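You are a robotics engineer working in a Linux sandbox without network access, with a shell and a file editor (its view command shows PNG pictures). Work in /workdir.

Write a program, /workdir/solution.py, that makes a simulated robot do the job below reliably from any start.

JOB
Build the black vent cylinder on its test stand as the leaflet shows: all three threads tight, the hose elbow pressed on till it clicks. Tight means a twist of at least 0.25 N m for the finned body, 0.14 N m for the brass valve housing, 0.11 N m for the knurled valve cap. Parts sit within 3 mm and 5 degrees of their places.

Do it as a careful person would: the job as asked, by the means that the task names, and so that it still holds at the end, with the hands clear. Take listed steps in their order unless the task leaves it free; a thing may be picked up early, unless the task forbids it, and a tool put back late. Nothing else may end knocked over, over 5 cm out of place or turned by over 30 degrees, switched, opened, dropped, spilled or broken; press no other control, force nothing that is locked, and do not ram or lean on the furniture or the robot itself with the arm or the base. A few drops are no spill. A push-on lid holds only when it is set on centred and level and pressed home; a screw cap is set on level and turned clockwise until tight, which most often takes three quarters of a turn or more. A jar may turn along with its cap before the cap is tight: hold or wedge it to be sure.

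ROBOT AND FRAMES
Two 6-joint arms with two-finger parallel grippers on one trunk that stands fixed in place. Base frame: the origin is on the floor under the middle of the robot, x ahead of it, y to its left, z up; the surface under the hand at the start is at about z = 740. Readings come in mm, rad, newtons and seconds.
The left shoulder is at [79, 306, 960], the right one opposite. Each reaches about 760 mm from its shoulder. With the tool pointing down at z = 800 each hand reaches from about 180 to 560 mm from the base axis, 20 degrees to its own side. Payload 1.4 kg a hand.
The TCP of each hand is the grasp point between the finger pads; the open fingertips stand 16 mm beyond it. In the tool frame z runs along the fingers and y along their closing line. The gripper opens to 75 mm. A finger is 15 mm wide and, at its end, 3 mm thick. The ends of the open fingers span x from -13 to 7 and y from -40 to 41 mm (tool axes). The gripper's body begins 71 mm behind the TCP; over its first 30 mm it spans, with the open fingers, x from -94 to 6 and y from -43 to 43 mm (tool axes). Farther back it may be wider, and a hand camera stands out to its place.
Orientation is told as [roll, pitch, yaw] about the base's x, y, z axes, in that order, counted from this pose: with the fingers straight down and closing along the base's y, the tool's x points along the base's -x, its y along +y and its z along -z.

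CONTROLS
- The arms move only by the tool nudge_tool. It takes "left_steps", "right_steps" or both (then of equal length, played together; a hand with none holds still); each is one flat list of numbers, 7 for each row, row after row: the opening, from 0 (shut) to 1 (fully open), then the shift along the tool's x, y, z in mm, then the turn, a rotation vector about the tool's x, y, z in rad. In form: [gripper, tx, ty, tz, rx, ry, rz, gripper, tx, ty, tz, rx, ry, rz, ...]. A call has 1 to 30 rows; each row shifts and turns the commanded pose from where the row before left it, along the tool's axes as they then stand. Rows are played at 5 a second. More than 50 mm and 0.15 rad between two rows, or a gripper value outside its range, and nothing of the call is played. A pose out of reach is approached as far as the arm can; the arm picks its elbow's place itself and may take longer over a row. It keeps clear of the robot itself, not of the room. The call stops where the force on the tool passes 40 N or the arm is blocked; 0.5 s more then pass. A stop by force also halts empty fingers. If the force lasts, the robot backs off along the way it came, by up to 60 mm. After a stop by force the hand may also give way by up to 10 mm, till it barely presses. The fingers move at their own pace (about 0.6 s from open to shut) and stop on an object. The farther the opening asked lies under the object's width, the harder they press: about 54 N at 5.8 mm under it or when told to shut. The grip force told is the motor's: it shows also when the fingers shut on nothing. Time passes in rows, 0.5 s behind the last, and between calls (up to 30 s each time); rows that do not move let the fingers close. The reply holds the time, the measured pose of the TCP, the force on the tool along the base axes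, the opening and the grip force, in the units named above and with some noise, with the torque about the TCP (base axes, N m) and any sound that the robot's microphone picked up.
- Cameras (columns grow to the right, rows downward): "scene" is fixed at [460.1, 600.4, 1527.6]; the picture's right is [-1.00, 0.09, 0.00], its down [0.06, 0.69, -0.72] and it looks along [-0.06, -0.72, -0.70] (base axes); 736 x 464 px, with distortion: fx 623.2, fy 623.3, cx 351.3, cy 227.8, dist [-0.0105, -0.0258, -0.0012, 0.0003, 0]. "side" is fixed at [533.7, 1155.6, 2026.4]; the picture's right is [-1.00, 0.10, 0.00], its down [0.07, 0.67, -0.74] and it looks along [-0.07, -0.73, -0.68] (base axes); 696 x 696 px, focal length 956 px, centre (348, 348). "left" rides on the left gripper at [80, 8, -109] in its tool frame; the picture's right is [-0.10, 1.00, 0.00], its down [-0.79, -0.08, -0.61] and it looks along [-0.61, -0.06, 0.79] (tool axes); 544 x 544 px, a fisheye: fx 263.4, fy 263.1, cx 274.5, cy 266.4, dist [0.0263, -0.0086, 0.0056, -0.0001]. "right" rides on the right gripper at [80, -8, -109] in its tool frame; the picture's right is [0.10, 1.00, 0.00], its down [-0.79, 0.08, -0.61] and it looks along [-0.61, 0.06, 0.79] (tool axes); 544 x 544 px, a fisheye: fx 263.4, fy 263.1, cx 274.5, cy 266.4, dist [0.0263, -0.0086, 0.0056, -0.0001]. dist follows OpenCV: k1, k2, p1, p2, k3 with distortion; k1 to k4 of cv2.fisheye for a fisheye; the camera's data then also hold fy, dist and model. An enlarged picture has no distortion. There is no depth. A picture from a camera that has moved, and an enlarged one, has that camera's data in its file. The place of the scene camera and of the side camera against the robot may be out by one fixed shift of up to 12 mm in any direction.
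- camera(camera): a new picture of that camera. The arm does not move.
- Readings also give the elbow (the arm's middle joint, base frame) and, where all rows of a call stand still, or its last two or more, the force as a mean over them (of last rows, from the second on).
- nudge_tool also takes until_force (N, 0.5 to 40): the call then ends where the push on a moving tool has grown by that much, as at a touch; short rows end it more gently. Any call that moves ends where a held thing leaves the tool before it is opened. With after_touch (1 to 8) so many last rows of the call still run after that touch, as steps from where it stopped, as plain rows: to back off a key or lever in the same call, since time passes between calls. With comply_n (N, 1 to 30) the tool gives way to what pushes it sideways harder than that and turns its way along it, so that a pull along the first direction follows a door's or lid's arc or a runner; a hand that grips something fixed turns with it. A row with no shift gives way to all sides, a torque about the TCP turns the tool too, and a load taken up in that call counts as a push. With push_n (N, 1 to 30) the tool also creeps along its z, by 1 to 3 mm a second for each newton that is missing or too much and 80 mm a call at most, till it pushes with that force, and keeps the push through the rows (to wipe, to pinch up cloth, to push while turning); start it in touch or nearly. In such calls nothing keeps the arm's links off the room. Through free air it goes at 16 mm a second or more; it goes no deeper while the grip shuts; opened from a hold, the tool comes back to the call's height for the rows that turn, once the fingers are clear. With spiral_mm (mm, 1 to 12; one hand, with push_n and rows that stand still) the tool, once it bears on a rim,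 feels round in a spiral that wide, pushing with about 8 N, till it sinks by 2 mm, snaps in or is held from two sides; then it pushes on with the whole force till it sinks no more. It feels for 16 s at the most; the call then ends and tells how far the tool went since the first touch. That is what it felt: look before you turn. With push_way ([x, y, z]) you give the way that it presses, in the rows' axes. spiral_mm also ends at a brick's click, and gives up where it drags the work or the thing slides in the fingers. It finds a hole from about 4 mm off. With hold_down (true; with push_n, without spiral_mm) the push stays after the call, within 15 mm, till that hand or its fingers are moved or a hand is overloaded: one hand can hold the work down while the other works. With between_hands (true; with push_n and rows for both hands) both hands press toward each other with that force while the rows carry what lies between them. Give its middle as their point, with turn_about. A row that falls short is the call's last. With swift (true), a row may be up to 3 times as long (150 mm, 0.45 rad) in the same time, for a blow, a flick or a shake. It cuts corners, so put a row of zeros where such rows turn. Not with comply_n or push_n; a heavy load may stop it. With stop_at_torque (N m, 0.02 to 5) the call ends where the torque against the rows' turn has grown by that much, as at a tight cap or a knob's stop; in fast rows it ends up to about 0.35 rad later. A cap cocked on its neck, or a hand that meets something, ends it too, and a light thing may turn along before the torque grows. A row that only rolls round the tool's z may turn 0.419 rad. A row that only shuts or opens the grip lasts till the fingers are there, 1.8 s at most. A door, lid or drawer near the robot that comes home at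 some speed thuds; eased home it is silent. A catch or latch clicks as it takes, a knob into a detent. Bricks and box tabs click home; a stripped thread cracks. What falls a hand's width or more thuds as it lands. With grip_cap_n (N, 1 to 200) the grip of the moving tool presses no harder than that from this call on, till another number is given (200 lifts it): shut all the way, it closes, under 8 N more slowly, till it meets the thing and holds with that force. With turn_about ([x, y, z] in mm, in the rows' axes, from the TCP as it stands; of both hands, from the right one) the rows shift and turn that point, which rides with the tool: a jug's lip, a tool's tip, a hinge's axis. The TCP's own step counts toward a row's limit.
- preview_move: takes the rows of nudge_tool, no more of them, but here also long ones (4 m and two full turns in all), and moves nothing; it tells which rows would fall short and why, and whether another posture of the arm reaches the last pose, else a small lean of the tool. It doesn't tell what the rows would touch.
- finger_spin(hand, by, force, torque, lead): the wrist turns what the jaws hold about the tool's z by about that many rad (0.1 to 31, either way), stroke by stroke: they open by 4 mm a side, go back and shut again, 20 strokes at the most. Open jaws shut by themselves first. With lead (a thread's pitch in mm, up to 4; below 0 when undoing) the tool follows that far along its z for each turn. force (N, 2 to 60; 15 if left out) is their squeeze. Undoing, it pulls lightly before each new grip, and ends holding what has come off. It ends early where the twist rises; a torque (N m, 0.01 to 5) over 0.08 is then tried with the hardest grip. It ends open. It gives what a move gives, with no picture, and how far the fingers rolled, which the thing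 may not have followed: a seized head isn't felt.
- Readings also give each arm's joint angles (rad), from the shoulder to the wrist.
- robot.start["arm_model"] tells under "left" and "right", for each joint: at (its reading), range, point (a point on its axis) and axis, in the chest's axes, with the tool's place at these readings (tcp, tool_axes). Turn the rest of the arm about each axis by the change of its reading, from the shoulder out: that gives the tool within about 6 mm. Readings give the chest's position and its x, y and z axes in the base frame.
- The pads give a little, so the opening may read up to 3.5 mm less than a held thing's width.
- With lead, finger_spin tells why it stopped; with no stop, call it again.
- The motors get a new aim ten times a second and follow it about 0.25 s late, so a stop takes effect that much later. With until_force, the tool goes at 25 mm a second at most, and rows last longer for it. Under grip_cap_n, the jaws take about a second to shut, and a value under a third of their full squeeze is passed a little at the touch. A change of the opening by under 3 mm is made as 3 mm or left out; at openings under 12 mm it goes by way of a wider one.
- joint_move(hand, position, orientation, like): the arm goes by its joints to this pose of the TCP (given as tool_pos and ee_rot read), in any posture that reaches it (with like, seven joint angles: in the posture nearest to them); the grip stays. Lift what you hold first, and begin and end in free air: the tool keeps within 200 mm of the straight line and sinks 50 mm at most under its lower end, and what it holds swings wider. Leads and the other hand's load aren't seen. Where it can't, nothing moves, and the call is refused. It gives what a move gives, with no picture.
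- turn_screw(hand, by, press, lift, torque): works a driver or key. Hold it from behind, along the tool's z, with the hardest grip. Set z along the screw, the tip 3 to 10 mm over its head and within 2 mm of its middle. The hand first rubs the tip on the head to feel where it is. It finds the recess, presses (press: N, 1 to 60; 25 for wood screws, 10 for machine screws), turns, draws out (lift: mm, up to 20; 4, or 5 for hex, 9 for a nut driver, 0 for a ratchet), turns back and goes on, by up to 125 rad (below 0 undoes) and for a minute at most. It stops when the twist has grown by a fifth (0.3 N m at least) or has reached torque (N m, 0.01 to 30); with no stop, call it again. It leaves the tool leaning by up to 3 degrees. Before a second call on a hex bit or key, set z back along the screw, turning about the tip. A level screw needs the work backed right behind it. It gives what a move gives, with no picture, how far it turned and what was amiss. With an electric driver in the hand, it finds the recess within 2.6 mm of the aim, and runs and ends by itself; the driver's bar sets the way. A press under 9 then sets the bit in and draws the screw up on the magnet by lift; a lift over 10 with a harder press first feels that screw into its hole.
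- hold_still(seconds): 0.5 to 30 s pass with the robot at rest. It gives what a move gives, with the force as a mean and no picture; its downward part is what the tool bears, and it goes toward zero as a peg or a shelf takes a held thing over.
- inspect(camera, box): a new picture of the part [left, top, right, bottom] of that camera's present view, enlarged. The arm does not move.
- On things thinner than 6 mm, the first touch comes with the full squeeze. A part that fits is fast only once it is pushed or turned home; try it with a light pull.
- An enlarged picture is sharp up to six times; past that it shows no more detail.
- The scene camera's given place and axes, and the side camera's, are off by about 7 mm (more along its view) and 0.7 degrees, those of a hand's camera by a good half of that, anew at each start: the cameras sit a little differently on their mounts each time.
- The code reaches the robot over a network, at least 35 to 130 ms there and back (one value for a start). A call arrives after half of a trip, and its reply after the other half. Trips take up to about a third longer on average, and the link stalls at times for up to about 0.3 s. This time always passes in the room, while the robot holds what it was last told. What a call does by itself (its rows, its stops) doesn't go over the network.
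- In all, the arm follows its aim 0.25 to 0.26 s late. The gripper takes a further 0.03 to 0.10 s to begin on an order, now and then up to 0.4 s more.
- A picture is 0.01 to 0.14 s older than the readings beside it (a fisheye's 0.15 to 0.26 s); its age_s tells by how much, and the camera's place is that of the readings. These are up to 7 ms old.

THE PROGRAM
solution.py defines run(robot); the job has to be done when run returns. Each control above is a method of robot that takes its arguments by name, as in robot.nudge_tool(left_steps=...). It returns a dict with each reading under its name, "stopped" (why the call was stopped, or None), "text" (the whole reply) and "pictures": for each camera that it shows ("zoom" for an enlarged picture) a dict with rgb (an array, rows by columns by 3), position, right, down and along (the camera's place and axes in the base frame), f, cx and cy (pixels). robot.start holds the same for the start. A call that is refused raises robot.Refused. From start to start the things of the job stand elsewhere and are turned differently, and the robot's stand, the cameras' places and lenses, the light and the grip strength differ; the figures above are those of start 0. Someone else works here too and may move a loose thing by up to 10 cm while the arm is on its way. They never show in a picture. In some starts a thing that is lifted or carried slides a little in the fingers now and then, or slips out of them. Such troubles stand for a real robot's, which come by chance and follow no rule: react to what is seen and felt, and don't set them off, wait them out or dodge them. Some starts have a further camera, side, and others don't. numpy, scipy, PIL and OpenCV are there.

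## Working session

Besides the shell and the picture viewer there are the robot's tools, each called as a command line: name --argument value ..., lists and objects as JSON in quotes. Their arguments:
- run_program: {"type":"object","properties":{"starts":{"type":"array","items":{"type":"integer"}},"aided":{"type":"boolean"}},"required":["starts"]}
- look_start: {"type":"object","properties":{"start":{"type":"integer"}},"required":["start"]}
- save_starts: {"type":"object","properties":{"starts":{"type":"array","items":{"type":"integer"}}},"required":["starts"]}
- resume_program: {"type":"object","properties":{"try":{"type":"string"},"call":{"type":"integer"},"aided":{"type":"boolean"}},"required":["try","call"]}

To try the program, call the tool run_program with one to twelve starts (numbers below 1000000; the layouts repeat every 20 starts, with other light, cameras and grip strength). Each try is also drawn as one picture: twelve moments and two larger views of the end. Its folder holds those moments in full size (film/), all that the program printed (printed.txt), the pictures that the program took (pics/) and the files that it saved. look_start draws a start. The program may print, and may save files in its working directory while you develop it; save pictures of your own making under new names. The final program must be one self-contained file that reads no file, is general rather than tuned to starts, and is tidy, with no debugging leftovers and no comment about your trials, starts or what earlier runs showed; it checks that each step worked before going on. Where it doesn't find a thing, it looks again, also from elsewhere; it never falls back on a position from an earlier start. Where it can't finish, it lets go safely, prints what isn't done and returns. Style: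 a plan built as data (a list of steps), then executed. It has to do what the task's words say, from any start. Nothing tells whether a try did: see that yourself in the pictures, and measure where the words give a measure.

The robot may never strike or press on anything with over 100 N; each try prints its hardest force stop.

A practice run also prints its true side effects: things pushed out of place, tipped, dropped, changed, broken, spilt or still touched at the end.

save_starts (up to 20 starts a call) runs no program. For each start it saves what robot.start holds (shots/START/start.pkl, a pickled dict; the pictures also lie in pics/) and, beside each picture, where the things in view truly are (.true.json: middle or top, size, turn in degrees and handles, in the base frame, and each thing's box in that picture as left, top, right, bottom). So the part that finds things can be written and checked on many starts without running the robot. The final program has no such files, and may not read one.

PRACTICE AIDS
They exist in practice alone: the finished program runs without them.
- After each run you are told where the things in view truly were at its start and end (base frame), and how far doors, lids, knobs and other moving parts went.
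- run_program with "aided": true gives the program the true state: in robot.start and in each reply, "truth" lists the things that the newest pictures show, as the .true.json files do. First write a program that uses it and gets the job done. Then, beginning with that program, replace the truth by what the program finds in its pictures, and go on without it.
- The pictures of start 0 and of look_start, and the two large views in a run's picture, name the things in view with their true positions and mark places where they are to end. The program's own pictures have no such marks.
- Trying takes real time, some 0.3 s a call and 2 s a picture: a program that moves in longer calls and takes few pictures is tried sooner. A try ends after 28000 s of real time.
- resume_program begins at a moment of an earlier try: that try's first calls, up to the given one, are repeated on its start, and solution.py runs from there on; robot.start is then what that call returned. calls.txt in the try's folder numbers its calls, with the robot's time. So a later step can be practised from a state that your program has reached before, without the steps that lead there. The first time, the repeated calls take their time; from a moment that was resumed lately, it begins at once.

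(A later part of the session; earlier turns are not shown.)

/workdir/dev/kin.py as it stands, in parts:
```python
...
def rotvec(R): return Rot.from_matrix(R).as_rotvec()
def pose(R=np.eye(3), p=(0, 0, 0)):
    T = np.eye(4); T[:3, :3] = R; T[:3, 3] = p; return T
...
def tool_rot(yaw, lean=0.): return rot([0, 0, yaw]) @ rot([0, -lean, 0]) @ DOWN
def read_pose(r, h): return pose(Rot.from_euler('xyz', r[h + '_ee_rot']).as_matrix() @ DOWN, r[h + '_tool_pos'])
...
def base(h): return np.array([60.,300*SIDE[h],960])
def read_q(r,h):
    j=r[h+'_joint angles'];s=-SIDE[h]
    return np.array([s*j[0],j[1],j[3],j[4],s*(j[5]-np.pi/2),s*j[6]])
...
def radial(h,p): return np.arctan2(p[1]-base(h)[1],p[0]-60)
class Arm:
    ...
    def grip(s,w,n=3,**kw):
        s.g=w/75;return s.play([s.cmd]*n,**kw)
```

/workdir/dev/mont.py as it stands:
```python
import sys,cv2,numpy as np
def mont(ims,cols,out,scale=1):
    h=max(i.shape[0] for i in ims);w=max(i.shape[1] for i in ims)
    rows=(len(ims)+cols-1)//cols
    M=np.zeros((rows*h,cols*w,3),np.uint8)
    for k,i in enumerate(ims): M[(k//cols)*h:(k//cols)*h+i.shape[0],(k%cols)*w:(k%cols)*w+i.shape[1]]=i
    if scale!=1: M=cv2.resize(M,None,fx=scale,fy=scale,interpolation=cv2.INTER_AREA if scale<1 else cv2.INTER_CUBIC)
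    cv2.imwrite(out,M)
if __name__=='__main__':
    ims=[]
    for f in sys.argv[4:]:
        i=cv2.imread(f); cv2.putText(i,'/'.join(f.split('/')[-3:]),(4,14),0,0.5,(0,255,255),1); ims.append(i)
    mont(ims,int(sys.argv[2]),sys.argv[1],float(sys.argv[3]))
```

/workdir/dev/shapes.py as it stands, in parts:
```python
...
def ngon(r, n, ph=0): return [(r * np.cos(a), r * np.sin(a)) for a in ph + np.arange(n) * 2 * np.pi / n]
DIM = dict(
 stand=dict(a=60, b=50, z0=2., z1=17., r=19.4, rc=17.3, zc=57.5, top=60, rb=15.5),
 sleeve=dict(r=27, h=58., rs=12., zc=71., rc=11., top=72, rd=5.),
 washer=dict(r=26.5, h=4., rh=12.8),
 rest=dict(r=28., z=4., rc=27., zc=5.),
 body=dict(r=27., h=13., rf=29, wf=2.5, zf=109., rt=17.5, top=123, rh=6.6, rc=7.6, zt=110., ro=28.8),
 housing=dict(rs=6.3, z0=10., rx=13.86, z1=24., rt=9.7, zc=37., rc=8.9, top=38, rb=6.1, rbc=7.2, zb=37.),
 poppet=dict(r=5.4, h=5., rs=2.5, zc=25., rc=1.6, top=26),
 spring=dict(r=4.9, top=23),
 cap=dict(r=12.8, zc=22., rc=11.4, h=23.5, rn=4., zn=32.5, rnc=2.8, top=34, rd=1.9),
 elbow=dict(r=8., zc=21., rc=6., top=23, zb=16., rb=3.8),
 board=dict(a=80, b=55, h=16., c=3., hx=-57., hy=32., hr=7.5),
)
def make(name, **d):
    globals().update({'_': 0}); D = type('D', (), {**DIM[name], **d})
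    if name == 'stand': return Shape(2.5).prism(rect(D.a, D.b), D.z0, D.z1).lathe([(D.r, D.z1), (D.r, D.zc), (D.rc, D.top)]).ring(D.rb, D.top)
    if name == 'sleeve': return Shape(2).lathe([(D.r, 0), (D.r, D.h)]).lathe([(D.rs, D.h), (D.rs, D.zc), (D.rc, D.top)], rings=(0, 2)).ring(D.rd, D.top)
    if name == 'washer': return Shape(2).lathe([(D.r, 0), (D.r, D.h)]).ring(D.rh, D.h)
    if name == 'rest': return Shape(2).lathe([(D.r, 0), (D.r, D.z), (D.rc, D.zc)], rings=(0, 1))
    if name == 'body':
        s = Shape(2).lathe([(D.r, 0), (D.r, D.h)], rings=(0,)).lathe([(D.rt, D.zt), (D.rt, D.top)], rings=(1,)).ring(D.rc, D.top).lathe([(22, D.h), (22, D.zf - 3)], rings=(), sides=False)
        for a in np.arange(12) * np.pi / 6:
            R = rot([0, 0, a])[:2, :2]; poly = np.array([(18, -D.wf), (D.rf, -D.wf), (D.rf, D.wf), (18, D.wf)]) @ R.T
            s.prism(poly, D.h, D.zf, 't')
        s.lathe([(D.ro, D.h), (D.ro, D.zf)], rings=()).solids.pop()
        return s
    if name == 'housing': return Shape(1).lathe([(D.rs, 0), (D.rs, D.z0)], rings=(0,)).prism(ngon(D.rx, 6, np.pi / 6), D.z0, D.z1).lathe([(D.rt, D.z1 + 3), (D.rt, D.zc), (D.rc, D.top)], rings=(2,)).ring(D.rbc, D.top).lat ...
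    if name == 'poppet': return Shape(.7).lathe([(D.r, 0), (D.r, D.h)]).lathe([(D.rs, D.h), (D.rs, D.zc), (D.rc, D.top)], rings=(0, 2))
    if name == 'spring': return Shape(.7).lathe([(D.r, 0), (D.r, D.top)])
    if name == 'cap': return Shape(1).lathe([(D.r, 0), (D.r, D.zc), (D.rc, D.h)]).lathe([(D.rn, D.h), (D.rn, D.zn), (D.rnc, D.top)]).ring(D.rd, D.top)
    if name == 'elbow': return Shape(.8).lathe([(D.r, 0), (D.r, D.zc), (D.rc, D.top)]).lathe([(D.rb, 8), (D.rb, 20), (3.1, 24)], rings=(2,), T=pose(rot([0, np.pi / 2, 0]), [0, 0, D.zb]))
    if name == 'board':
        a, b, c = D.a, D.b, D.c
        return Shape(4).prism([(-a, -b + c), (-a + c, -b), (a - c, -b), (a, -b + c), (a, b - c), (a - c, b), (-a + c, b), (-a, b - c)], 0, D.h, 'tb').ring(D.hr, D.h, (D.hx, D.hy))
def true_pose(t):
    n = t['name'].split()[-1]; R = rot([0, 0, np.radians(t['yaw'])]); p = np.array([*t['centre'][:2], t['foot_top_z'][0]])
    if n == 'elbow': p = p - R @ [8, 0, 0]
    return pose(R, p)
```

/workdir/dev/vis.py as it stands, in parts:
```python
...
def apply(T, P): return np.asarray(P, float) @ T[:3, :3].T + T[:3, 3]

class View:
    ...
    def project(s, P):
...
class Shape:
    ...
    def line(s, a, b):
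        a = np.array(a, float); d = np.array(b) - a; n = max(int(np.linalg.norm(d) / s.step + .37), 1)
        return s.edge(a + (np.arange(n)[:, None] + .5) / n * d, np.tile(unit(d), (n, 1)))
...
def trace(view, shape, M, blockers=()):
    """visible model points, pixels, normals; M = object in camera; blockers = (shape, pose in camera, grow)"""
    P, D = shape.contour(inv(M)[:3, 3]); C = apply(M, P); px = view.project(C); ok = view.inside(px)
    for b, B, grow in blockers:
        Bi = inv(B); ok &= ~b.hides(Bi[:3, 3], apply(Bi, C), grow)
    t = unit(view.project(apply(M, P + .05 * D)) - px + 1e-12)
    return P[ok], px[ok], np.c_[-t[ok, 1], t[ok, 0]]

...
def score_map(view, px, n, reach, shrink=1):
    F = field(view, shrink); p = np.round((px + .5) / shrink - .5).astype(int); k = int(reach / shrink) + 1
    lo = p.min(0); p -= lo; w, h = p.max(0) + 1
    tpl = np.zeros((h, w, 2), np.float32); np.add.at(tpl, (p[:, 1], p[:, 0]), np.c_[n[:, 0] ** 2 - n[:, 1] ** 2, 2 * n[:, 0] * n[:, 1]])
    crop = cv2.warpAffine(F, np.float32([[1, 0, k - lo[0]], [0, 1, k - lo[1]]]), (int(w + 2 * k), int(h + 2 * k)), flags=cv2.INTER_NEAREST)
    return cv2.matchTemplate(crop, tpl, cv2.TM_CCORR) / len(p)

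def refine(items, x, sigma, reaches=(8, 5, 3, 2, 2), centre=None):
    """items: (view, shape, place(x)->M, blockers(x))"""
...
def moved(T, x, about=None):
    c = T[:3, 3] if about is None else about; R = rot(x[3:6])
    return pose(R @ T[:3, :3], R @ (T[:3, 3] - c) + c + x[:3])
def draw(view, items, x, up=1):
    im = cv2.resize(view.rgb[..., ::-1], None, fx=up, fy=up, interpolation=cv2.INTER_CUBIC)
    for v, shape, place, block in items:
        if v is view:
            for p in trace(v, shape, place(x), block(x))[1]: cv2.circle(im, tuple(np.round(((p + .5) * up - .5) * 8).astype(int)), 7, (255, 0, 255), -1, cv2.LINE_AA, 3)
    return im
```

```bash
cd /workdir; python3 - <<'E'
s=open('dev/shapes.py').read()
a=s.index('DIM = dict(');b=s.index('def make')
s=s[:a]+'''DIM = dict(
 stand=dict(a=59.7, b=49.7, z0=1.9, z1=17, r=19.45, rc=17., zc=56., top=60, rb=16.2),
 sleeve=dict(r=26.75, h=58, rs=12, zc=71, rc=11, top=72, rd=5),
 washer=dict(r=26.5, h=4., rh=12.55),
 rest=dict(r=28., z=4., rc=27., zc=5.),
 body=dict(r=26.75, h=13.00, rf=28.8, wf=1.8, zf=108, rt=17, top=123, rh=6.60, rc=7.27, zt=110.00, ro=28.5),
 housing=dict(rs=6, z0=9.6, rx=13.9, z1=23.6, rt=9.7, zc=37, rc=9.1, top=37.8, rb=6.10, rbc=6.90, zb=37.00),
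 poppet=dict(r=5.42, h=5.2, rs=2.5, zc=25., rc=1.6, top=26.1),
 spring=dict(r=4.91, top=22.2),
 cap=dict(r=12.97, zc=22.5, rc=11.5, h=24., rn=4, zn=32.8, rnc=2.8, top=34., rd=2),
 elbow=dict(r=8, zc=21, rc=6, top=23, zb=16.66, rb=4.1),
 board=dict(a=80, b=55, h=16, c=3, hx=-57, hy=31.1, hr=7.10),
)
from scipy.spatial import ConvexHull
def hull(s, P):
    e = np.unique(ConvexHull(P).equations.round(5), axis=0); s.solids.append(e * [1, 1, 1, -1]); return s
def hand_shape(w):
    s = Shape(1)
    for g in (1, -1):
        f = lambda x0, x1, t, z: [(x, g * (w / 2 + y), z) for x in (x0, x1) for y in (0, t)]
        hull(s, f(-8, 7, 2, 16) + f(-25, 7, 8, -12)); hull(s, f(-25, 7, 8, -12) + f(-80, 7, 38, -71))
    hull(s, [(x, y, z) for x in (-94, 6) for y in (-60, 60) for z in (-66, -100)])
    hull(s, [(x, y, z) for x in (-80, -10) for y in (-35, 35) for z in (-100, -260)])
    return s
'''+s[b:]
open('dev/shapes.py','w').write(s)
E
cat > dev/t2.py <<'E'
import sys,pickle;sys.path.insert(0,'dev')
from shapes import *
from mont import mont
np.set_printoptions(precision=2,suppress=True,linewidth=170)
SH={k:make(k) for k in DIM};out=[];ims=[]
for s in (0,7,9):
    st,log,zs=pickle.load(open(f'runs/004_start{s}/cal.pkl','rb'))
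    tr={t['name'].split()[-1]:true_pose(t) for t in st['truth'] if t['name'].split()[-1] in SH}
    for h,cmd,r,pic in log:
        v=View(pic);Tt=read_pose(r,h);bl=[(hand_shape(75),inv(v.T)@Tt,4)]
        best=None
        for roll in np.radians(np.arange(-6,6.1,1.5)):
            T=v.T@pose(rot([0,0,roll]))
            tt=[trace(v,SH[k],inv(T)@tr[k],bl) for k in ('stand','sleeve','washer','board','body') if k in tr];px=np.vstack([t[1] for t in tt]);n=np.vstack([t[2] for t in tt])
            if len(px)<200: continue
            S=score_map(v,px,n,40,3);j,i=np.unravel_index(S.argmax(),S.shape);sft=(np.array([i,j])-S.shape[0]//2)*3
            if best is None or S.max()>best[0]: best=(S.max(),T@pose(rot([sft[1]/v.f[0],-sft[0]/v.f[0],0])))
        if best is None: continue
        T=best[1]
        it=[(v,SH[k],lambda x,k=k:inv(moved(T,x))@tr[k],lambda x:bl) for k in tr if k not in('spring','poppet')]
        x,q,H=refine(it,np.zeros(6),[8,8,8,.03,.03,.03],(12,8,8,5,5,3,3,2,2))
        Tc=moved(T,x);sd=np.sqrt(np.diag(np.linalg.inv(H+np.eye(6)*1e-6)));Q=q[q>0].mean()
        E=Tc@inv(v.T)@Tt
        if Q>.5 and sd[:3].max()<1: out.append((s,h,cmd,r,v.T,Tc,H))
        if s==9: print(s,h,'%.2f %.2f'%(best[0],Q),sd[:3].max().round(1),'dtcp',E[:3,3]-Tt[:3,3],'drot',np.degrees(rotvec(E[:3,:3]@Tt[:3,:3].T)),'tool',np.degrees(rotvec(Tt[:3,:3].T@E[:3,:3])))
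        if s==9 and len(ims)<3 and Q>.5: ims.append(draw(v,it,x,1))
pickle.dump(out,open('tmp/hand.pkl','wb'));mont(ims,3,'tmp/a.png');print(len(out))
E
time python3 dev/t2.py
```

```text
9 left 0.65 0.51 0.6 dtcp [-10.77  -2.1   14.73] drot [-1.57 -4.25  0.77] tool [-1.47 -4.32  0.55]
9 left 0.72 0.65 0.6 dtcp [-3.75 -2.25  9.8 ] drot [-1.56 -3.59  0.84] tool [-2.86 -2.74  0.59]
9 left 0.67 0.67 0.6 dtcp [-9.89 -2.61 13.06] drot [-2.01 -4.19  0.96] tool [-1.89 -4.34  0.38]
9 left 0.74 0.79 1.2 dtcp [ 0.42 -6.78  8.75] drot [-2.36 -2.29  0.63] tool [ 1.61 -2.35 -1.77]
9 left 0.54 0.62 0.4 dtcp [-5.65 -7.13 12.13] drot [-1.43 -4.36  0.36] tool [-0.61 -4.56 -0.09]
9 left 0.65 0.62 0.9 dtcp [-7.44 -4.19  9.42] drot [-3.12 -3.76  0.67] tool [-2.05 -4.46  0.45]
9 left 0.71 0.68 0.7 dtcp [-10.26  -2.71  12.73] drot [-1.54 -4.18  0.92] tool [-2.81 -3.41  1.05]
9 left 0.77 0.68 1.2 dtcp [-7.05 -5.69  8.42] drot [-1.66 -4.29  0.63] tool [-2.45 -3.95  0.  ]
9 left 0.79 0.66 0.9 dtcp [-10.1   -2.24  12.95] drot [-1.12 -4.41  0.78] tool [-2.25 -3.99  0.54]
9 left 0.55 0.55 0.6 dtcp [-11.38  -8.85  12.67] drot [-3.29 -3.98  0.75] tool [ 0.44 -5.04 -1.26]
9 left 0.68 0.60 0.8 dtcp [-9.03 -2.42 13.16] drot [-1.97 -4.13  0.69] tool [-1.28 -4.44  0.21]
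9 left 0.66 0.66 0.6 dtcp [-2.12 -9.15  8.26] drot [-2.   -3.62  0.54] tool [-1.1  -4.   -0.41]
9 left 0.57 0.60 0.6 dtcp [ -4.63 -10.2   14.23] drot [-2.17 -3.69  0.42] tool [ 1.63 -3.72 -1.42]
9 left 0.60 0.54 0.6 dtcp [-10.48  -8.01  12.56] drot [-3.23 -4.07  0.53] tool [ 1.58 -4.57 -1.98]
9 left 0.72 0.69 0.9 dtcp [-10.05  -5.98  13.82] drot [-1.95 -4.16  0.89] tool [-0.64 -4.6  -0.64]
9 left 0.76 0.65 0.5 dtcp [ 0.07 -9.45  7.95] drot [-1.55 -4.25  0.44] tool [ 2.27 -3.87 -0.74]
9 left 0.67 0.67 0.5 dtcp [-2.89 -6.81 11.22] drot [-2.52 -3.17  0.76] tool [-1.72 -3.74 -0.16]
9 left 0.51 0.74 2.0 dtcp [-2.59 -9.96 15.3 ] drot [-3.5  -4.35  0.26] tool [ 1.87 -5.06 -1.47]
9 left 0.80 0.67 0.6 dtcp [-10.14  -5.97   9.27] drot [-1.9  -4.16  0.64] tool [-3.61 -2.69  1.02]
9 left 0.53 0.57 0.4 dtcp [-8.1 -4.8 12.5] drot [-1.91 -4.32  0.37] tool [-0.41 -4.72 -0.18]
9 left 0.67 0.66 0.4 dtcp [ 0.37 -9.74 10.93] drot [-1.56 -4.12  0.53] tool [ 2.48 -3.47 -1.22]
9 left 0.54 0.56 0.5 dtcp [-9.58 -6.34 15.09] drot [-2.54 -4.21  0.67] tool [ 0.47 -4.78 -1.26]
9 left 0.55 0.59 0.8 dtcp [-4.25 -7.51  9.34] drot [-2.26 -3.93  0.29] tool [-0.93 -4.45  0.07]
9 left 0.75 0.58 0.8 dtcp [-7.79 -3.93 12.18] drot [-1.57 -4.13  0.71] tool [-1.72 -4.12  0.2 ]
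9 right 0.49 0.54 0.6 dtcp [-8.75  2.79  4.05] drot [ 1.72  0.19 -2.11] tool [ 0.58 -0.68  2.58]
9 right 0.50 0.64 0.4 dtcp [-7.93  7.6   2.27] drot [ 2.37 -0.99 -1.74] tool [-0.2  -1.15  2.87]
9 right 0.61 0.63 0.6 dtcp [-4.53  8.79  1.35] drot [ 0.91 -1.69 -2.44] tool [-0.43 -1.59  2.64]
9 right 0.68 0.66 0.4 dtcp [-7.73  5.54  3.29] drot [ 1.16 -0.71 -2.74] tool [ 0.79 -1.25  2.68]
9 right 0.81 0.71 1.0 dtcp [0.13 8.59 0.58] drot [ 0.65 -1.18 -2.68] tool [-0.04 -0.93  2.85]
9 right 0.73 0.72 0.4 dtcp [-3.38  8.54  0.69] drot [ 0.76 -1.48 -2.64] tool [-0.29 -1.32  2.81]
9 right 0.76 0.74 0.6 dtcp [2.62 8.16 0.63] drot [ 1.56  0.31 -2.43] tool [0.55 0.67 2.77]
9 right 0.58 0.64 0.5 dtcp [-7.67  2.83  2.24] drot [ 0.06 -0.94 -2.67] tool [ 1.59 -0.46  2.3 ]
9 right 0.65 0.64 0.6 dtcp [-6.02  8.13  1.77] drot [ 1.71 -1.82 -2.42] tool [-0.39 -1.54  3.09]
9 right 0.58 0.63 0.3 dtcp [-7.85 -1.29  0.52] drot [ 0.89  0.17 -2.64] tool [ 1.34 -0.71  2.34]
9 right 0.54 0.58 0.7 dtcp [-9.83  2.74  3.96] drot [ 1.93 -0.01 -2.11] tool [ 0.56 -1.02  2.62]
9 right 0.50 0.66 0.8 dtcp [-4.28  3.26  2.66] drot [ 0.86 -0.03 -2.54] tool [ 0.6  -0.45  2.57]
9 right 0.63 0.66 0.8 dtcp [ 0.15  5.69 -0.34] drot [ 0.57 -1.23 -2.82] tool [-0.71 -1.08  2.85]
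9 right 0.61 0.66 0.4 dtcp [-7.53  6.36  4.02] drot [ 2.18 -0.26 -2.09] tool [-0.09 -1.03  2.85]
9 right 0.52 0.65 1.0 dtcp [-1.48  7.21  2.87] drot [ 1.25 -0.05 -2.51] tool [ 0.03 -0.23  2.79]
9 right 0.67 0.63 0.4 dtcp [-6.31  8.43  1.62] drot [ 2.17 -1.27 -1.94] tool [-0.36 -1.02  2.98]
9 right 0.61 0.56 0.8 dtcp [-7.93  3.81  0.28] drot [ 0.72 -0.58 -2.69] tool [ 0.93 -0.91  2.53]
9 right 0.63 0.65 0.3 dtcp [-4.91  9.05  1.87] drot [ 1.36 -1.01 -2.71] tool [-0.16 -1.15  2.98]
9 right 0.57 0.69 0.3 dtcp [-6.93  3.84  2.26] drot [ 0.61 -0.72 -2.65] tool [ 1.11 -0.93  2.41]
9 right 0.59 0.57 0.7 dtcp [-5.16 -0.72  0.98] drot [ 1.81  0.7  -1.97] tool [ 0.39 -0.93  2.58]
9 right 0.62 0.70 0.4 dtcp [-6.64  1.76  1.22] drot [-0.11 -1.08 -2.61] tool [ 1.52 -0.33  2.36]
9 right 0.51 0.65 0.6 dtcp [-8.78  6.01  2.39] drot [ 1.73 -1.1  -2.32] tool [ 0.24 -1.5   2.7 ]
9 right 0.54 0.65 0.6 dtcp [-5.58  9.35  2.7 ] drot [ 1.59 -1.14 -2.22] tool [-0.39 -1.15  2.7 ]
9 right 0.52 0.62 0.7 dtcp [-2.26  5.28  1.27] drot [ 2.48  0.31 -1.86] tool [-0.49  0.    3.08]
135
real	0m28.779s
user	0m28.810s
sys	0m0.131s
```

```bash
cd /workdir; cat > dev/t3.py <<'E'
import sys,pickle;sys.path.insert(0,'dev')
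from shapes import *
from scipy.optimize import least_squares
np.set_printoptions(precision=2,suppress=True,linewidth=190)
D=pickle.load(open('tmp/hand.pkl','rb'))
def grav(h,q):
    T,P,A=fk(h,q,True)
    C=[(P[1]+P[2])/2,(P[2]*.4+P[3]*.6),P[4]+ A[4]*-30,apply(T,[-44,0,-130]),apply(T,[-44,0,-85])];m=[1.4,1,.45,.4,.6]
    return np.array([sum(A[j]@np.cross(C[i]-P[j],[0,0,-m[i]*9.81e-3]) for i in range(max(j-1,0),5)) for j in range(6)])
for s in (0,7,9):
  for h in SIDE:
    L=[d for d in D if d[:2]==(s,h)]
    qs=[ik(h,read_pose(d[3],h)) for d in L];L=[d for d,q in zip(L,qs) if q is not None];qs=[q for q in qs if q is not None]
    Xs=[inv(fk(h,q))@d[4] for q,d in zip(qs,L)];G=np.array([grav(h,q) for q in qs])
    Ws=[np.linalg.cholesky(np.linalg.inv(np.linalg.inv(d[6])+np.diag([.5,.5,.5,.002,.002,.002])**2)).T for d in L]
    def err(x,fe):
        o=[]
        for i,(q,X,d) in enumerate(zip(qs,Xs,L)):
            T=fk(h,q+x[:6]+fe(x[12:],i))@X@pose(rot(x[9:12]),x[6:9]*1000)
            o.append(np.r_[d[5][:3,3]-T[:3,3],rotvec(d[5][:3,:3]@T[:3,:3].T)])
        return np.array(o)
    for name,n,fe,sg in (('off',0,lambda y,i:0,[]),('grav',6,lambda y,i:y*G[i],[.02]*6),('grav+bl',12,lambda y,i:y[:6]*G[i]+y[6:]*np.tanh(G[i]/.05),[.01]*12)):
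        sg=np.r_[[.04]*6,[.004]*3,[.006]*3,sg]
        r=least_squares(lambda x:np.r_[np.ravel([W@e for W,e in zip(Ws,err(x,fe))]),x/sg],np.zeros(12+n),loss='soft_l1',f_scale=2)
        e=err(r.x,fe);print(s,h,name,'cost %.0f'%r.cost,'rms',e[:,:3].std(0),np.degrees(e[:,3:].std(0)),'off',np.degrees(r.x[:6]),'X',r.x[6:9]*1000,np.degrees(r.x[9:12]),np.degrees(r.x[12:]))
    if s==9 and h=='right':
      for i,q in enumerate(qs):
        T,P,A=fk(h,q,True);J=np.vstack([np.cross(A,L[i][5][:3,3]-P).T,A.T]);dq=np.linalg.solve(J,e[i])+fe(r.x[12:],i)
        print(np.degrees(dq),G[i][1:],np.degrees(ik(h,L[i][2])-q))
E
python3 dev/t3.py
```

```text
0 left off cost 165 rms [1.17 1.07 1.37] [0.25 0.26 0.19] off [-0.46 -0.24  0.77 -1.01 -0.86  2.61] X [-3.4  -0.19 -4.57] [ 0.18 -0.1   0.03] []
0 left grav cost 147 rms [1.14 1.06 1.39] [0.19 0.2  0.19] off [-0.45 -0.96 -0.37 -0.9  -0.86  2.63] X [-3.52 -0.94 -3.43] [ 0.16 -0.08  0.05] [-0.    0.05  0.21  0.04  0.51  0.  ]
0 left grav+bl cost 145 rms [1.15 1.06 1.39] [0.19 0.2  0.18] off [-0.47 -0.84 -0.3  -0.8  -0.86  2.61] X [-3.43 -0.86 -3.35] [ 0.08 -0.08  0.06] [-0.    0.05  0.19  0.05 -0.26  0.   -0.   -0.05 -0.02 -0.05  0.18  0.  ]
0 right off cost 181 rms [1.66 1.83 1.44] [0.26 0.26 0.23] off [-0.16  0.48 -0.05  0.29 -0.55 -2.98] X [-1.11 -2.42 -3.21] [-0.21  0.2   0.11] []
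0 right grav cost 178 rms [1.64 1.81 1.43] [0.26 0.27 0.23] off [-0.15  0.54  0.08  0.25 -0.53 -2.97] X [-1.03 -3.07 -3.01] [-0.23  0.21  0.11] [ 0.   -0.01 -0.05  0.25 -0.02  0.  ]
0 right grav+bl cost 178 rms [1.64 1.82 1.43] [0.26 0.27 0.23] off [-0.16  0.52  0.05  0.26 -0.53 -2.98] X [-1.01 -3.03 -2.94] [-0.26  0.2   0.1 ] [-0.   -0.01 -0.04  0.24 -0.16 -0.   -0.    0.03  0.    0.02  0.05  0.  ]
7 left off cost 555 rms [2.17 4.26 3.87] [0.43 0.47 0.19] off [-0.59 -2.01  1.9  -3.29 -1.04 -0.7 ] X [-4.84 -3.99  1.44] [-0.5   0.45  0.39] []
7 left grav cost 430 rms [1.91 4.45 2.43] [0.48 0.4  0.17] off [-0.47 -3.34 12.31 -4.1  -0.93 -0.63] X [-5.68 -8.74  4.15] [-0.74  0.48  0.44] [-0.    0.17 -1.92  2.42  1.1   0.  ]
7 left grav+bl cost 434 rms [1.92 4.44 2.42] [0.46 0.4  0.17] off [-0.46 -3.13 11.62 -3.8  -0.93 -0.62] X [-5.7  -8.44  4.17] [-0.81  0.48  0.44] [ 0.    0.17 -1.84  2.29  0.21  0.   -0.   -0.16  0.27 -0.19  0.19  0.  ]
7 right off cost 157 rms [1.7  1.75 1.7 ] [0.21 0.27 0.16] off [-0.59 -0.09  1.51 -0.91 -1.31 -2.92] X [ 3.1   4.2  -6.34] [-0.32  0.07 -0.11] []
7 right grav cost 150 rms [1.62 1.78 1.61] [0.18 0.28 0.13] off [-0.53  0.44  2.43 -0.75 -1.21 -2.87] X [ 2.83  3.66 -6.22] [-0.52  0.12 -0.07] [-0.   -0.04 -0.21  0.16  0.71  0.  ]
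7 right grav+bl cost 150 rms [1.64 1.76 1.62] [0.19 0.27 0.13] off [-0.53  0.41  2.22 -0.7  -1.22 -2.87] X [ 2.84  3.81 -6.24] [-0.54  0.12 -0.07] [ 0.   -0.04 -0.19  0.13  0.29  0.   -0.    0.03  0.13 -0.04  0.1   0.  ]
9 left off cost 305 rms [2.75 1.81 2.65] [0.19 0.33 0.19] off [-0.86 -2.58  3.55 -5.08 -0.55 -1.25] X [-4.32  5.49 -8.9 ] [-0.39  0.32  0.28] []
9 left grav cost 224 rms [2.87 1.89 1.38] [0.14 0.48 0.16] off [-0.73 -4.21  3.75 -4.62 -0.34 -1.15] X [-4.89  4.4  -6.77] [-0.69  0.39  0.36] [-0.    0.2  -0.06  0.22  1.69  0.  ]
9 left grav+bl cost 225 rms [2.88 1.89 1.38] [0.14 0.48 0.17] off [-0.73 -4.03  3.53 -4.46 -0.35 -1.15] X [-4.86  4.49 -6.91] [-0.64  0.38  0.35] [ 0.    0.2  -0.05  0.19  1.   -0.    0.   -0.19  0.18 -0.2   0.06  0.  ]
9 right off cost 233 rms [2.55 1.59 1.9 ] [0.21 0.53 0.18] off [ 0.38 -0.73  1.58 -2.04  0.55  2.89] X [ 4.26  1.45 -5.78] [ 0.19 -0.16 -0.14] []
9 right grav cost 190 rms [2.49 1.62 1.35] [0.22 0.46 0.15] off [ 0.3  -1.62  4.82 -2.25  0.51  2.84] X [ 4.89  0.01 -4.15] [ 0.02 -0.21 -0.17] [ 0.    0.08 -0.59  0.88  1.4   0.  ]
9 right grav+bl cost 189 rms [2.48 1.61 1.36] [0.21 0.47 0.16] off [ 0.31 -1.48  4.52 -2.08  0.5   2.86] X [ 4.81  0.24 -4.14] [-0.06 -0.21 -0.17] [-0.    0.08 -0.57  0.83  0.29  0.    0.   -0.09  0.2  -0.12  0.21  0.  ]
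[-0.13  0.49 -3.69  1.62 -0.06 -0.12] [ 8.53  6.07  1.36  0.02 -0.  ] [-0.05  0.11  0.21 -0.23 -0.06 -0.16]
[ 0.23  0.42 -2.75  0.26 -0.02 -0.14] [ 9.41  6.06  1.17 -0.22  0.  ] [-0.02  0.2  -0.18  0.01  0.28  0.05]
[ 0.22 -0.64 -0.91 -1.   -0.13  0.08] [ 9.32  5.48  0.48 -0.08 -0.  ] [-0.04  0.44 -0.5   0.3  -0.09  0.23]
[ 0.67  0.67 -3.84  1.13  0.61  0.65] [ 4.75  5.87  0.89 -0.02 -0.  ] [ 0.19 -0.05  0.02 -0.06 -0.11 -0.23]
[-0.1  -0.08 -0.98 -0.74 -0.16  0.03] [12.09  5.46  0.58 -0.12 -0.  ] [-0.16  0.53  1.07 -0.44 -0.18  0.1 ]
[ 0.09 -0.13 -1.37 -0.74 -0.12  0.14] [10.44  5.5   0.44 -0.09 -0.  ] [ 0.   -0.86 -0.41 -0.13 -0.09 -0.06]
[-0.65  3.26 -7.7   4.19 -0.93  0.01] [10.75  5.96  0.95 -0.25 -0.  ] [ 0.29 -0.38  0.03 -0.12  0.65  0.18]
[ 0.61  0.7  -3.37  0.52  0.65  0.53] [ 7.77  5.61  0.55  0.1  -0.  ] [-0.1  -0.49  0.25  0.29 -0.09 -0.32]
[ 0.34 -0.34 -1.99 -0.08  0.13  0.3 ] [ 7.02  5.86  0.8  -0.19 -0.  ] [ 0.08 -0.54 -0.09 -0.28  0.19  0.35]
[-0.06  0.53 -2.64  0.01  0.41  0.05] [ 9.69  6.04  1.1   0.17 -0.  ] [ 0.1   0.43 -0.04 -0.09 -0.18 -0.23]
[ 0.12  0.24 -3.43  1.33  0.19 -0.02] [ 6.97  6.3   1.36 -0.02  0.  ] [ 0.15 -0.34  0.22  0.08  0.28  0.23]
[-0.32  1.56 -4.72  1.77 -0.23 -0.25] [10.14  5.98  0.91  0.05 -0.  ] [-0.02  0.33 -0.3   0.07 -0.41 -0.05]
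[-0.6   0.09 -1.72 -0.73 -0.68 -0.34] [ 8.94  5.22  0.18 -0.01  0.  ] [ 0.09 -0.21 -0.08  0.06  0.17  0.29]
[ 0.28  0.72 -4.15  1.54 -0.09  0.16] [ 4.33  6.16  1.12 -0.15 -0.  ] [ 0.24 -0.35  0.28  0.04  0.54 -0.24]
[-0.39  2.54 -6.46  2.73 -0.7  -0.17] [10.71  5.64  0.84 -0.09  0.  ] [-0.1   0.75 -0.99  0.42 -0.27 -0.16]
[ 0.2   0.43 -2.63  0.19 -0.08 -0.03] [ 9.54  5.89  0.95 -0.27 -0.  ] [ 0.11 -0.18  0.17  0.2   0.17  0.16]
[ 0.25  0.58 -2.55 -0.01  0.12  0.29] [9.44 5.71 0.67 0.05 0.  ] [-0.23  0.22 -0.53  0.33 -0.27 -0.42]
[ 0.29  0.81 -3.41  0.61 -0.03  0.46] [ 7.38  5.7   0.63 -0.13 -0.  ] [ 0.28 -0.42  0.22 -0.06  0.43  0.18]
[ 0.16  0.69 -3.19  0.49  0.36  0.08] [9.39 5.83 0.8  0.05 0.  ] [ 0.    0.47 -0.41 -0.2  -0.15  0.01]
[-0.87  1.14 -3.89  1.   -0.95 -0.47] [ 4.87  6.39  1.32  0.1  -0.  ] [ 0.01 -0.45  0.54 -0.23 -0.32  0.04]
[ 0.25  0.63 -2.76  0.06  0.35  0.2 ] [10.03  5.43  0.36  0.08  0.  ] [-0.07  0.43 -0.98  0.55  0.34 -0.19]
[ 0.23 -0.17 -1.8  -0.29  0.22  0.03] [ 9.61  6.11  1.05 -0.1  -0.  ] [ 0.08 -0.52  0.41 -0.4   0.25  0.19]
[ 0.25  0.41 -2.91  0.37 -0.26  0.04] [ 8.68  5.84  0.78 -0.14  0.  ] [-0.15 -0.43  0.34  0.21  0.43  0.32]
[-0.83  1.52 -4.6   1.67 -1.54 -0.32] [10.65  6.21  1.14 -0.18  0.  ] [ 0.19  0.5  -0.55 -0.42  0.42 -0.38]
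```

```bash
cd /workdir; cat > dev/t4.py <<'E'
import sys,pickle;sys.path.insert(0,'dev')
from shapes import *
from scipy.optimize import minimize
np.set_printoptions(precision=2,suppress=True,linewidth=190)
D=pickle.load(open('tmp/hand.pkl','rb'))
def grav(h,q):
    T,P,A=fk(h,q,True)
    C=[(P[1]+P[2])/2,(P[2]*.4+P[3]*.6),P[4]+ A[4]*-30,apply(T,[-44,0,-130]),apply(T,[-44,0,-85])];m=[1.4,1,.45,.4,.6]
    return np.array([sum(A[j]@np.cross(C[i]-P[j],[0,0,-m[i]*9.81e-3]) for i in range(max(j-1,0),5)) for j in range(6)])
from scipy.optimize import least_squares
sets=[]
for s in (0,7,9):
  for h in SIDE:
    L=[d for d in D if d[:2]==(s,h)]
    qs=[ik(h,read_pose(d[3],h)) for d in L];L=[d for d,q in zip(L,qs) if q is not None];qs=[q for q in qs if q is not None]
    def err(x,q,d):
        T=fk(h,q+x)@inv(fk(h,q))@d[4];return np.r_[d[5][:3,3]-T[:3,3],rotvec(d[5][:3,:3]@T[:3,:3].T)]
    x0=least_squares(lambda x:np.ravel([err(x,q,d)*[1,1,1,500,500,500] for q,d in zip(qs,L)]),np.zeros(6)).x
    F={};Y=[];N=[]
    for q,d in zip(qs,L):
        T,P,A=fk(h,q+x0,True);c=d[5][:3,3];J=np.vstack([np.cross(A,c-P).T,A.T]);G=grav(h,q);Y.append(err(x0,q,d)+J@x0);N.append(np.linalg.inv(d[6]))
        Rs=[np.eye(3)]
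        for Rj in rot(AXES*q[:,None]): Rs.append(Rs[-1]@Rj)
        Z=np.zeros((3,3));R=T[:3,:3]
        rr=lambda R,p:np.vstack([np.cross(R.T,c-p).T,R])
        dirn=np.sign(ik(h,d[2])-q)
        f=dict(off=J,Xt=np.vstack([R,Z]),Xr=np.vstack([Z,R]),grav=J*G*[0,1,1,4,4,4],bl=J*np.tanh(G/.05),dirn=J*dirn,
          len=np.hstack([np.vstack([R,Z]) for R in Rs[1:6]]),ax=np.hstack([rr(R,p) for R,p in zip(Rs[1:6],P[1:])]),bt=np.vstack([np.eye(3),Z]),br=rr(np.eye(3),P[0]),tcpw=rr(np.eye(3),T[:3,3]),tcpt=rr(R,T[:3,3]))
        for k in (1,2,3,4,6): f['h%d'%k]=np.c_[J*np.sin(k*q),J*np.cos(k*q)]
        for k in f: F.setdefault(k,[]).append(f[k])
        F.setdefault('J',[]).append(J)
    from scipy.linalg import block_diag
    Js=F.pop('J')
    K={k:np.vstack(v)@np.vstack(v).T for k,v in F.items()};K['meas']=block_diag(*N)
    for j in range(6): K['n%d'%j]=block_diag(*[np.outer(J[:,j],J[:,j]) for J in Js])
    sets.append((K,np.hstack(Y)))
keys=list(sets[0][0]);unitv=np.array([1 if k in('Xt','len','bt','meas') else np.pi/180 for k in keys])
def nll(z):
    t=0;g=np.zeros(len(z));v=(np.exp(z)*unitv)**2
    for K,y in sets:
        C=sum(K[k]*w for k,w in zip(keys,v));Ci=np.linalg.inv(C);a=Ci@y;t+=.5*y@a+.5*np.linalg.slogdet(C)[1];M=Ci-np.outer(a,a)
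        g+=[(M*K[k]).sum()*w for k,w in zip(keys,v)]
    return t,g
r=minimize(nll,np.log(np.full(len(keys),.3)),jac=True,method='L-BFGS-B',bounds=[(-7,3)]*len(keys))
print(r.fun,{k:round(float(v),3) for k,v in zip(keys,np.exp(r.x))})
E
python3 dev/t4.py
```

```text
-1766.774936915364 {'off': 1.388, 'Xt': 3.865, 'Xr': 0.052, 'grav': 0.048, 'bl': 0.066, 'dirn': 0.041, 'len': 0.49, 'ax': 0.039, 'bt': 6.216, 'br': 0.583, 'tcpw': 0.002, 'tcpt': 0.258, 'h1': 0.046, 'h2': 0.041, 'h3': 0.001, 'h4': 0.001, 'h6': 0.001, 'meas': 3.624, 'n0': 0.074, 'n1': 0.001, 'n2': 0.001, 'n3': 0.001, 'n4': 0.001, 'n5': 0.001}
```

```bash
cd /workdir; cat > dev/offcal.py <<'E'
import sys,pickle;sys.path.insert(0,'/workdir/dev')
from shapes import *
from scipy.optimize import least_squares
def true_fk(h,q,x): return moved(fk(h,q+x[:6]),np.r_[x[12:15]*1000,x[15:18]],base(h))
def to_cmd(h,T,x):
    B=moved(np.eye(4),np.r_[x[12:15]*1000,x[15:18]],base(h));old=LIM.copy();LIM[:]+=[-.2,.2];q=ik(h,inv(B)@T);LIM[:]=old
    return fk(h,q-x[:6])
if __name__=='__main__':
  D=pickle.load(open('tmp/hand.pkl','rb'));C={}
  for s in (0,7,9):
    for h in SIDE:
        L=[d for d in D if d[:2]==(s,h)];qs=[read_q(d[3],h) for d in L]
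        def err(x):
            o=[]
            for q,d in zip(qs,L):
                T=true_fk(h,q,x)@inv(fk(h,q))@d[4]@pose(rot(x[9:12]),x[6:9]*1000)
                W=np.linalg.cholesky(np.linalg.inv(10*np.linalg.inv(d[6])+np.diag([.3,.3,.3,.001,.001,.001])**2)).T
                o.append(W@np.r_[d[5][:3,3]-T[:3,3],rotvec(d[5][:3,:3]@T[:3,:3].T)])
            return np.r_[np.ravel(o),x/np.r_[[.03]*6,[.004]*3,[.005]*3,[.006]*3,[.01]*3]]
        r=least_squares(err,np.zeros(18),loss='soft_l1');C[s,h]=r.x;x=r.x
        print(s,h,round(r.cost),np.degrees(x[:6]).round(2),(x[6:9]*1e3).round(1),np.degrees(x[9:12]).round(2),(x[12:15]*1e3).round(1),np.degrees(x[15:]).round(2))
  pickle.dump(C,open('tmp/offcal.pkl','wb'))
E
python3 dev/offcal.py
cat > dev/quick.py <<'E'
from offcal import *
np.set_printoptions(precision=1,suppress=True,linewidth=190)
class Q(Arm):
    def __init__(s,robot,h,start):
        super().__init__(robot,h);s.x=pickle.load(open('/workdir/tmp/offcal.pkl','rb'))[start,h]
    @property
    def true(s):
        q=read_q(s.r,s.h);return true_fk(s.h,q,s.x)@inv(fk(s.h,q))@s.T
    def go(s,p,R,jm=False,fine=0,**kw):
        T=to_cmd(s.h,pose(R,p),s.x)
        s.jm(T) if jm else s.line(T,**kw)
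        for i in range(fine):
            e=T[:3,3]-s.T[:3,3]
            if np.linalg.norm(e*[1,1,.5])<.4: break
            s.line(pose(s.cmd[:3,:3],s.cmd[:3,3]+e*.8),still=1)
    def say(s,tag):
        r=s.r;h=s.h
        print(tag,'t=%.0f'%r['clock'],r['stopped'],s.true[:3,3],'yaw %.2f'%r[h+'_ee_rot'][2],'lag',s.cmd[:3,3]-s.T[:3,3],'F',r.get(h+'_mean force',r[h+'_ft_force']),r[h+'_moment'],r[h+'_width'],r[h+'_grip_force'],[l for l in r['text'].split('\n') if not l.startswith(('left_','right_','chest','clock','right joints','left joints'))])
def truth(robot,*names,cam='side'):
    r=robot.camera(camera=cam);T={t['name'].split()[-1]:t for t in r['truth']}
    print('   TRUTH',[(n,T[n]['centre'],T[n]['yaw'],T[n]['tilt'],T[n]['foot_top_z']) for n in names if n in T]);return T
def zoom(robot,c,cam,p,half):
    v=View(c);C=apply(inv(v.T),p);u,w=v.project(C);b=half*v.f[0]/C[2]
    return robot.inspect(camera=cam,box=[float(np.clip(a,0,m)) for a,m in zip((u-b,w-b,u+b,w+b),np.tile(v.size,2))])
E
cat > solution.py <<'E'
import sys;sys.path.insert(0,'/workdir/dev')
from quick import *
def run(robot):
    A=Q(robot,'left',7);P=lambda x,y,z:np.array([x,y,z],float)
    st=P(344,128,0);R=tool_rot(radial('left',st))
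    def pick(p,z,w):
        R=tool_rot(radial('left',p));A.go(p+UP*930,R,jm=True);A.grip(min(75,w+25),1);A.go(p+UP*(z+45),R,fine=2);A.go(p+UP*z,R,fine=3,step=10);A.say('at');A.grip(0,6,grip_cap_n=25);A.say('gripped');A.go(p+UP*(z+30),R,step=8,still=4);A.say('lifted');A.go(p+UP*(z+20),R,step=8,still=4);A.say('lowered');return R
    pick(st,792,39);truth(robot,'stand')
    st=P(300,60,0);R=tool_rot(radial('left',st))
    A.go(st+UP*812,R,step=10,fine=3);A.go(st+UP*790,R,step=2,still=2);A.say('set');A.grip(75);A.go(st+UP*930,R)
    T=truth(robot,'stand');st=P(*T['stand']['centre'][:2],0)
    p=P(301,334,0);R1=pick(p,785,54);A.go(p+UP*930,R1);A.go(st+UP*930,R,jm=True);A.go(st+UP*852,R,step=15,fine=4);truth(robot,'stand','sleeve')
    for z in range(846,792,-6):
        A.go(st+UP*z,R,step=2,still=2);A.say('down %d'%z)
    truth(robot,'stand','sleeve');zoom(robot,robot.start['pictures']['scene'],'scene',st+UP*790,70)
    A.go(st+UP*803,rot([0,0,-.5])@R,still=2);A.say('turned');truth(robot,'stand','sleeve')
    A.grip(75);A.go(st+UP*930,R);truth(robot,'stand','sleeve');zoom(robot,robot.start['pictures']['scene'],'scene',st+UP*790,70)
E
```

```text
0 left 78 [-0.    0.87  0.46 -1.16 -0.48  2.7 ] [-1.8 -0.7 -5.4] [ 0.11 -0.32 -0.08] [-3.1 -2.6  2. ] [ 0.05 -0.76 -0.  ]
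0 right 70 [-0.07  1.32 -0.47  0.73 -0.81 -2.81] [-0.2 -0.5 -4.6] [-0.14  0.08  0.  ] [ 1.3 -1.7 -4.8] [ 0.24 -0.9  -0.01]
7 left 90 [-0.3   0.68 -0.18 -3.42 -1.31 -0.41] [-2.9 -3.1  7.4] [-0.3   0.23  0.2 ] [-16.5   1.6  -1.3] [-0.35 -0.79 -0.03]
7 right 55 [-0.58  0.69  0.36  0.   -1.71 -2.9 ] [ 1.9  4.3 -6.7] [-0.21  0.04 -0.06] [-0.8  0.1 -5.2] [ 0.17 -0.76 -0.06]
9 left 68 [-0.3   0.69 -0.88 -3.23 -1.2  -0.65] [-2.3  5.7 -6.6] [-0.48 -0.15 -0.11] [-16.6   0.6  -6. ] [-0.61 -0.42 -0.03]
9 right 71 [-0.09  0.95  0.11 -1.96  0.49  2.56] [ 2.9  3.6 -5.4] [0.39 0.09 0.07] [-8.3  0.6 -1.6] [ 0.1  -0.62 -0.01]
```

run_program --starts '[7]' --aided true

```text
start 7: the program ran to its end; ended at 79 s after 58 calls; force stops 0; side effects: none; picture: runs/005_start7/film.png
truly, at the start (base frame, mm): vent test stand middle [344.0, 128.0, 770.0], turned -169.0 degrees; vent sleeve middle [301.0, 334.0, 776.0], turned -4.0 degrees; sealing washer middle [511.0, 436.0, 764.0], turned 178.0 degrees; valve poppet middle [562.0, 93.0, 753.0], turned 1.0 degrees; valve spring middle [528.0, -76.0, 751.0], turned -49.0 degrees; finned body middle [439.0, 256.0, 801.0], turned -79.0 degrees; brass valve housing middle [454.0, 149.0, 759.0], turned 175.0 degrees; knurled valve cap middle [560.0, -163.0, 757.0], turned -164.0 degrees; hose elbow middle [462.0, -227.0, 751.0], turned 165.0 degrees; washer rest middle [511.0, 436.0, 753.0], turned -92.0 degrees; valve parts board middle [445.0, -105.0, 753.0], turned -90.0 degrees; vent leaflet middle [729.0, 143.0, 873.0], turned -84.0 degrees
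truly, at the end (base frame, mm): vent test stand middle [301.0, 58.0, 770.0], turned 174.0 degrees; vent sleeve middle [301.0, 58.0, 796.0], turned -85.0 degrees; sealing washer middle [511.0, 436.0, 764.0], turned 178.0 degrees; valve poppet middle [562.0, 93.0, 753.0], turned 1.0 degrees; valve spring middle [528.0, -76.0, 751.0], turned -49.0 degrees; finned body middle [439.0, 256.0, 801.0], turned -79.0 degrees; brass valve housing middle [454.0, 149.0, 759.0], turned 175.0 degrees; knurled valve cap middle [560.0, -163.0, 757.0], turned -164.0 degrees; hose elbow middle [462.0, -227.0, 751.0], turned 165.0 degrees; valve parts board middle [445.0, -105.0, 753.0], turned -90.0 degrees; vent leaflet middle [729.0, 143.0, 873.0], turned -84.0 degrees
TRUTH [('stand', [342.0, 129.0, 770.0], -171.0, 0, [740.0, 800.0])]
set t=29 None [301.6  57.8 793.5] yaw -0.79 lag [-1.6  2.1 -3.5] F [4.72, -4.82, 3.28] [0.11, 0.09, -0.02] 38.6 26.1 []
   TRUTH [('stand', [301.0, 58.0, 770.0], 174.0, 0, [740.0, 800.0])]
at t=43 None [300.5 334.1 784.1] yaw 0.14 lag [-0.5 -1.3  0.8] F [0.7, -0.2, -0.5] [0.0, 0.02, -0.01] 74.5 0.2 []
gripped t=46 None [300.2 334.2 784.2] yaw 0.14 lag [-0.2 -1.4  0.7] F [0.19, 0.0, -0.03] [0.02, 0.04, 0.04] 52.9 23.0 []
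lifted t=48 None [298.2 334.4 809.6] yaw 0.14 lag [ 2.8 -0.4  5.4] F [0.72, -0.51, -3.77] [0.03, -0.02, 0.01] 52.9 22.9 []
lowered t=50 None [300.4 334.  803.3] yaw 0.14 lag [ 0.6 -0.   1.7] F [-0.86, -0.07, -0.78] [0.02, 0.01, -0.02] 52.9 22.7 []
   TRUTH [('stand', [301.0, 58.0, 770.0], 174.0, 0, [740.0, 800.0]), ('sleeve', [301.0, 58.0, 843.0], -57.0, 0, [806.0, 879.0])]
down 846 t=60 None [301.4  57.6 844.7] yaw -0.79 lag [-0.4  0.4  1.3] F [0.17, -0.09, -0.73] [0.02, 0.07, -0.02] 52.9 22.5 []
down 840 t=62 None [301.2  57.4 838.5] yaw -0.79 lag [-0.1  0.6  1.4] F [-0.14, 0.21, -0.84] [0.03, 0.06, 0.02] 52.9 22.2 []
down 834 t=64 None [300.8  57.  832.4] yaw -0.79 lag [0.2 1.  1.6] F [0.27, 0.14, -0.57] [0.03, 0.08, -0.06] 52.9 22.2 []
down 828 t=65 None [300.6  57.5 826.6] yaw -0.79 lag [0.4 0.5 1.5] F [0.37, 0.17, -0.98] [0.05, 0.05, -0.02] 52.9 22.6 []
down 822 t=67 None [300.8  57.1 820.4] yaw -0.79 lag [0.1 0.9 1.7] F [0.02, -0.25, -0.55] [0.03, 0.04, -0.01] 52.9 22.6 []
down 816 t=68 None [300.   56.9 813.7] yaw -0.79 lag [1.  1.1 2.3] F [-0.48, 0.46, -0.59] [0.07, 0.06, -0.06] 52.9 22.2 []
down 810 t=70 None [300.8  56.9 810. ] yaw -0.79 lag [ 0.2  1.1 -0. ] F [-0.24, 0.39, -0.32] [0.04, 0.08, -0.01] 52.9 22.6 []
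down 804 t=72 None [300.9  56.7 804.6] yaw -0.79 lag [ 0.1  1.3 -0.6] F [0.68, -0.42, 1.26] [-0.01, -0.02, -0.05] 52.9 22.8 []
down 798 t=73 None [300.9  56.5 804.4] yaw -0.79 lag [ 0.1  1.5 -6.4] F [0.28, -0.17, 3.35] [0.03, -0.11, -0.03] 52.9 22.6 []
   TRUTH [('stand', [301.0, 58.0, 770.0], 174.0, 0, [740.0, 800.0]), ('sleeve', [302.0, 57.0, 796.0], -57.0, 0, [760.0, 832.0])]
turned t=76 None [300.2  57.3 804.2] yaw -1.28 lag [ 0.7  0.6 -1.3] F [0.87, -0.61, 0.78] [-0.08, -0.07, 0.05] 52.9 23.2 []
   TRUTH [('stand', [301.0, 58.0, 770.0], 174.0, 0, [740.0, 800.0]), ('sleeve', [301.0, 58.0, 796.0], -85.0, 0, [760.0, 832.0])]
   TRUTH [('stand', [301.0, 58.0, 770.0], 174.0, 0, [740.0, 800.0]), ('sleeve', [301.0, 58.0, 796.0], -85.0, 0, [760.0, 832.0])]
```

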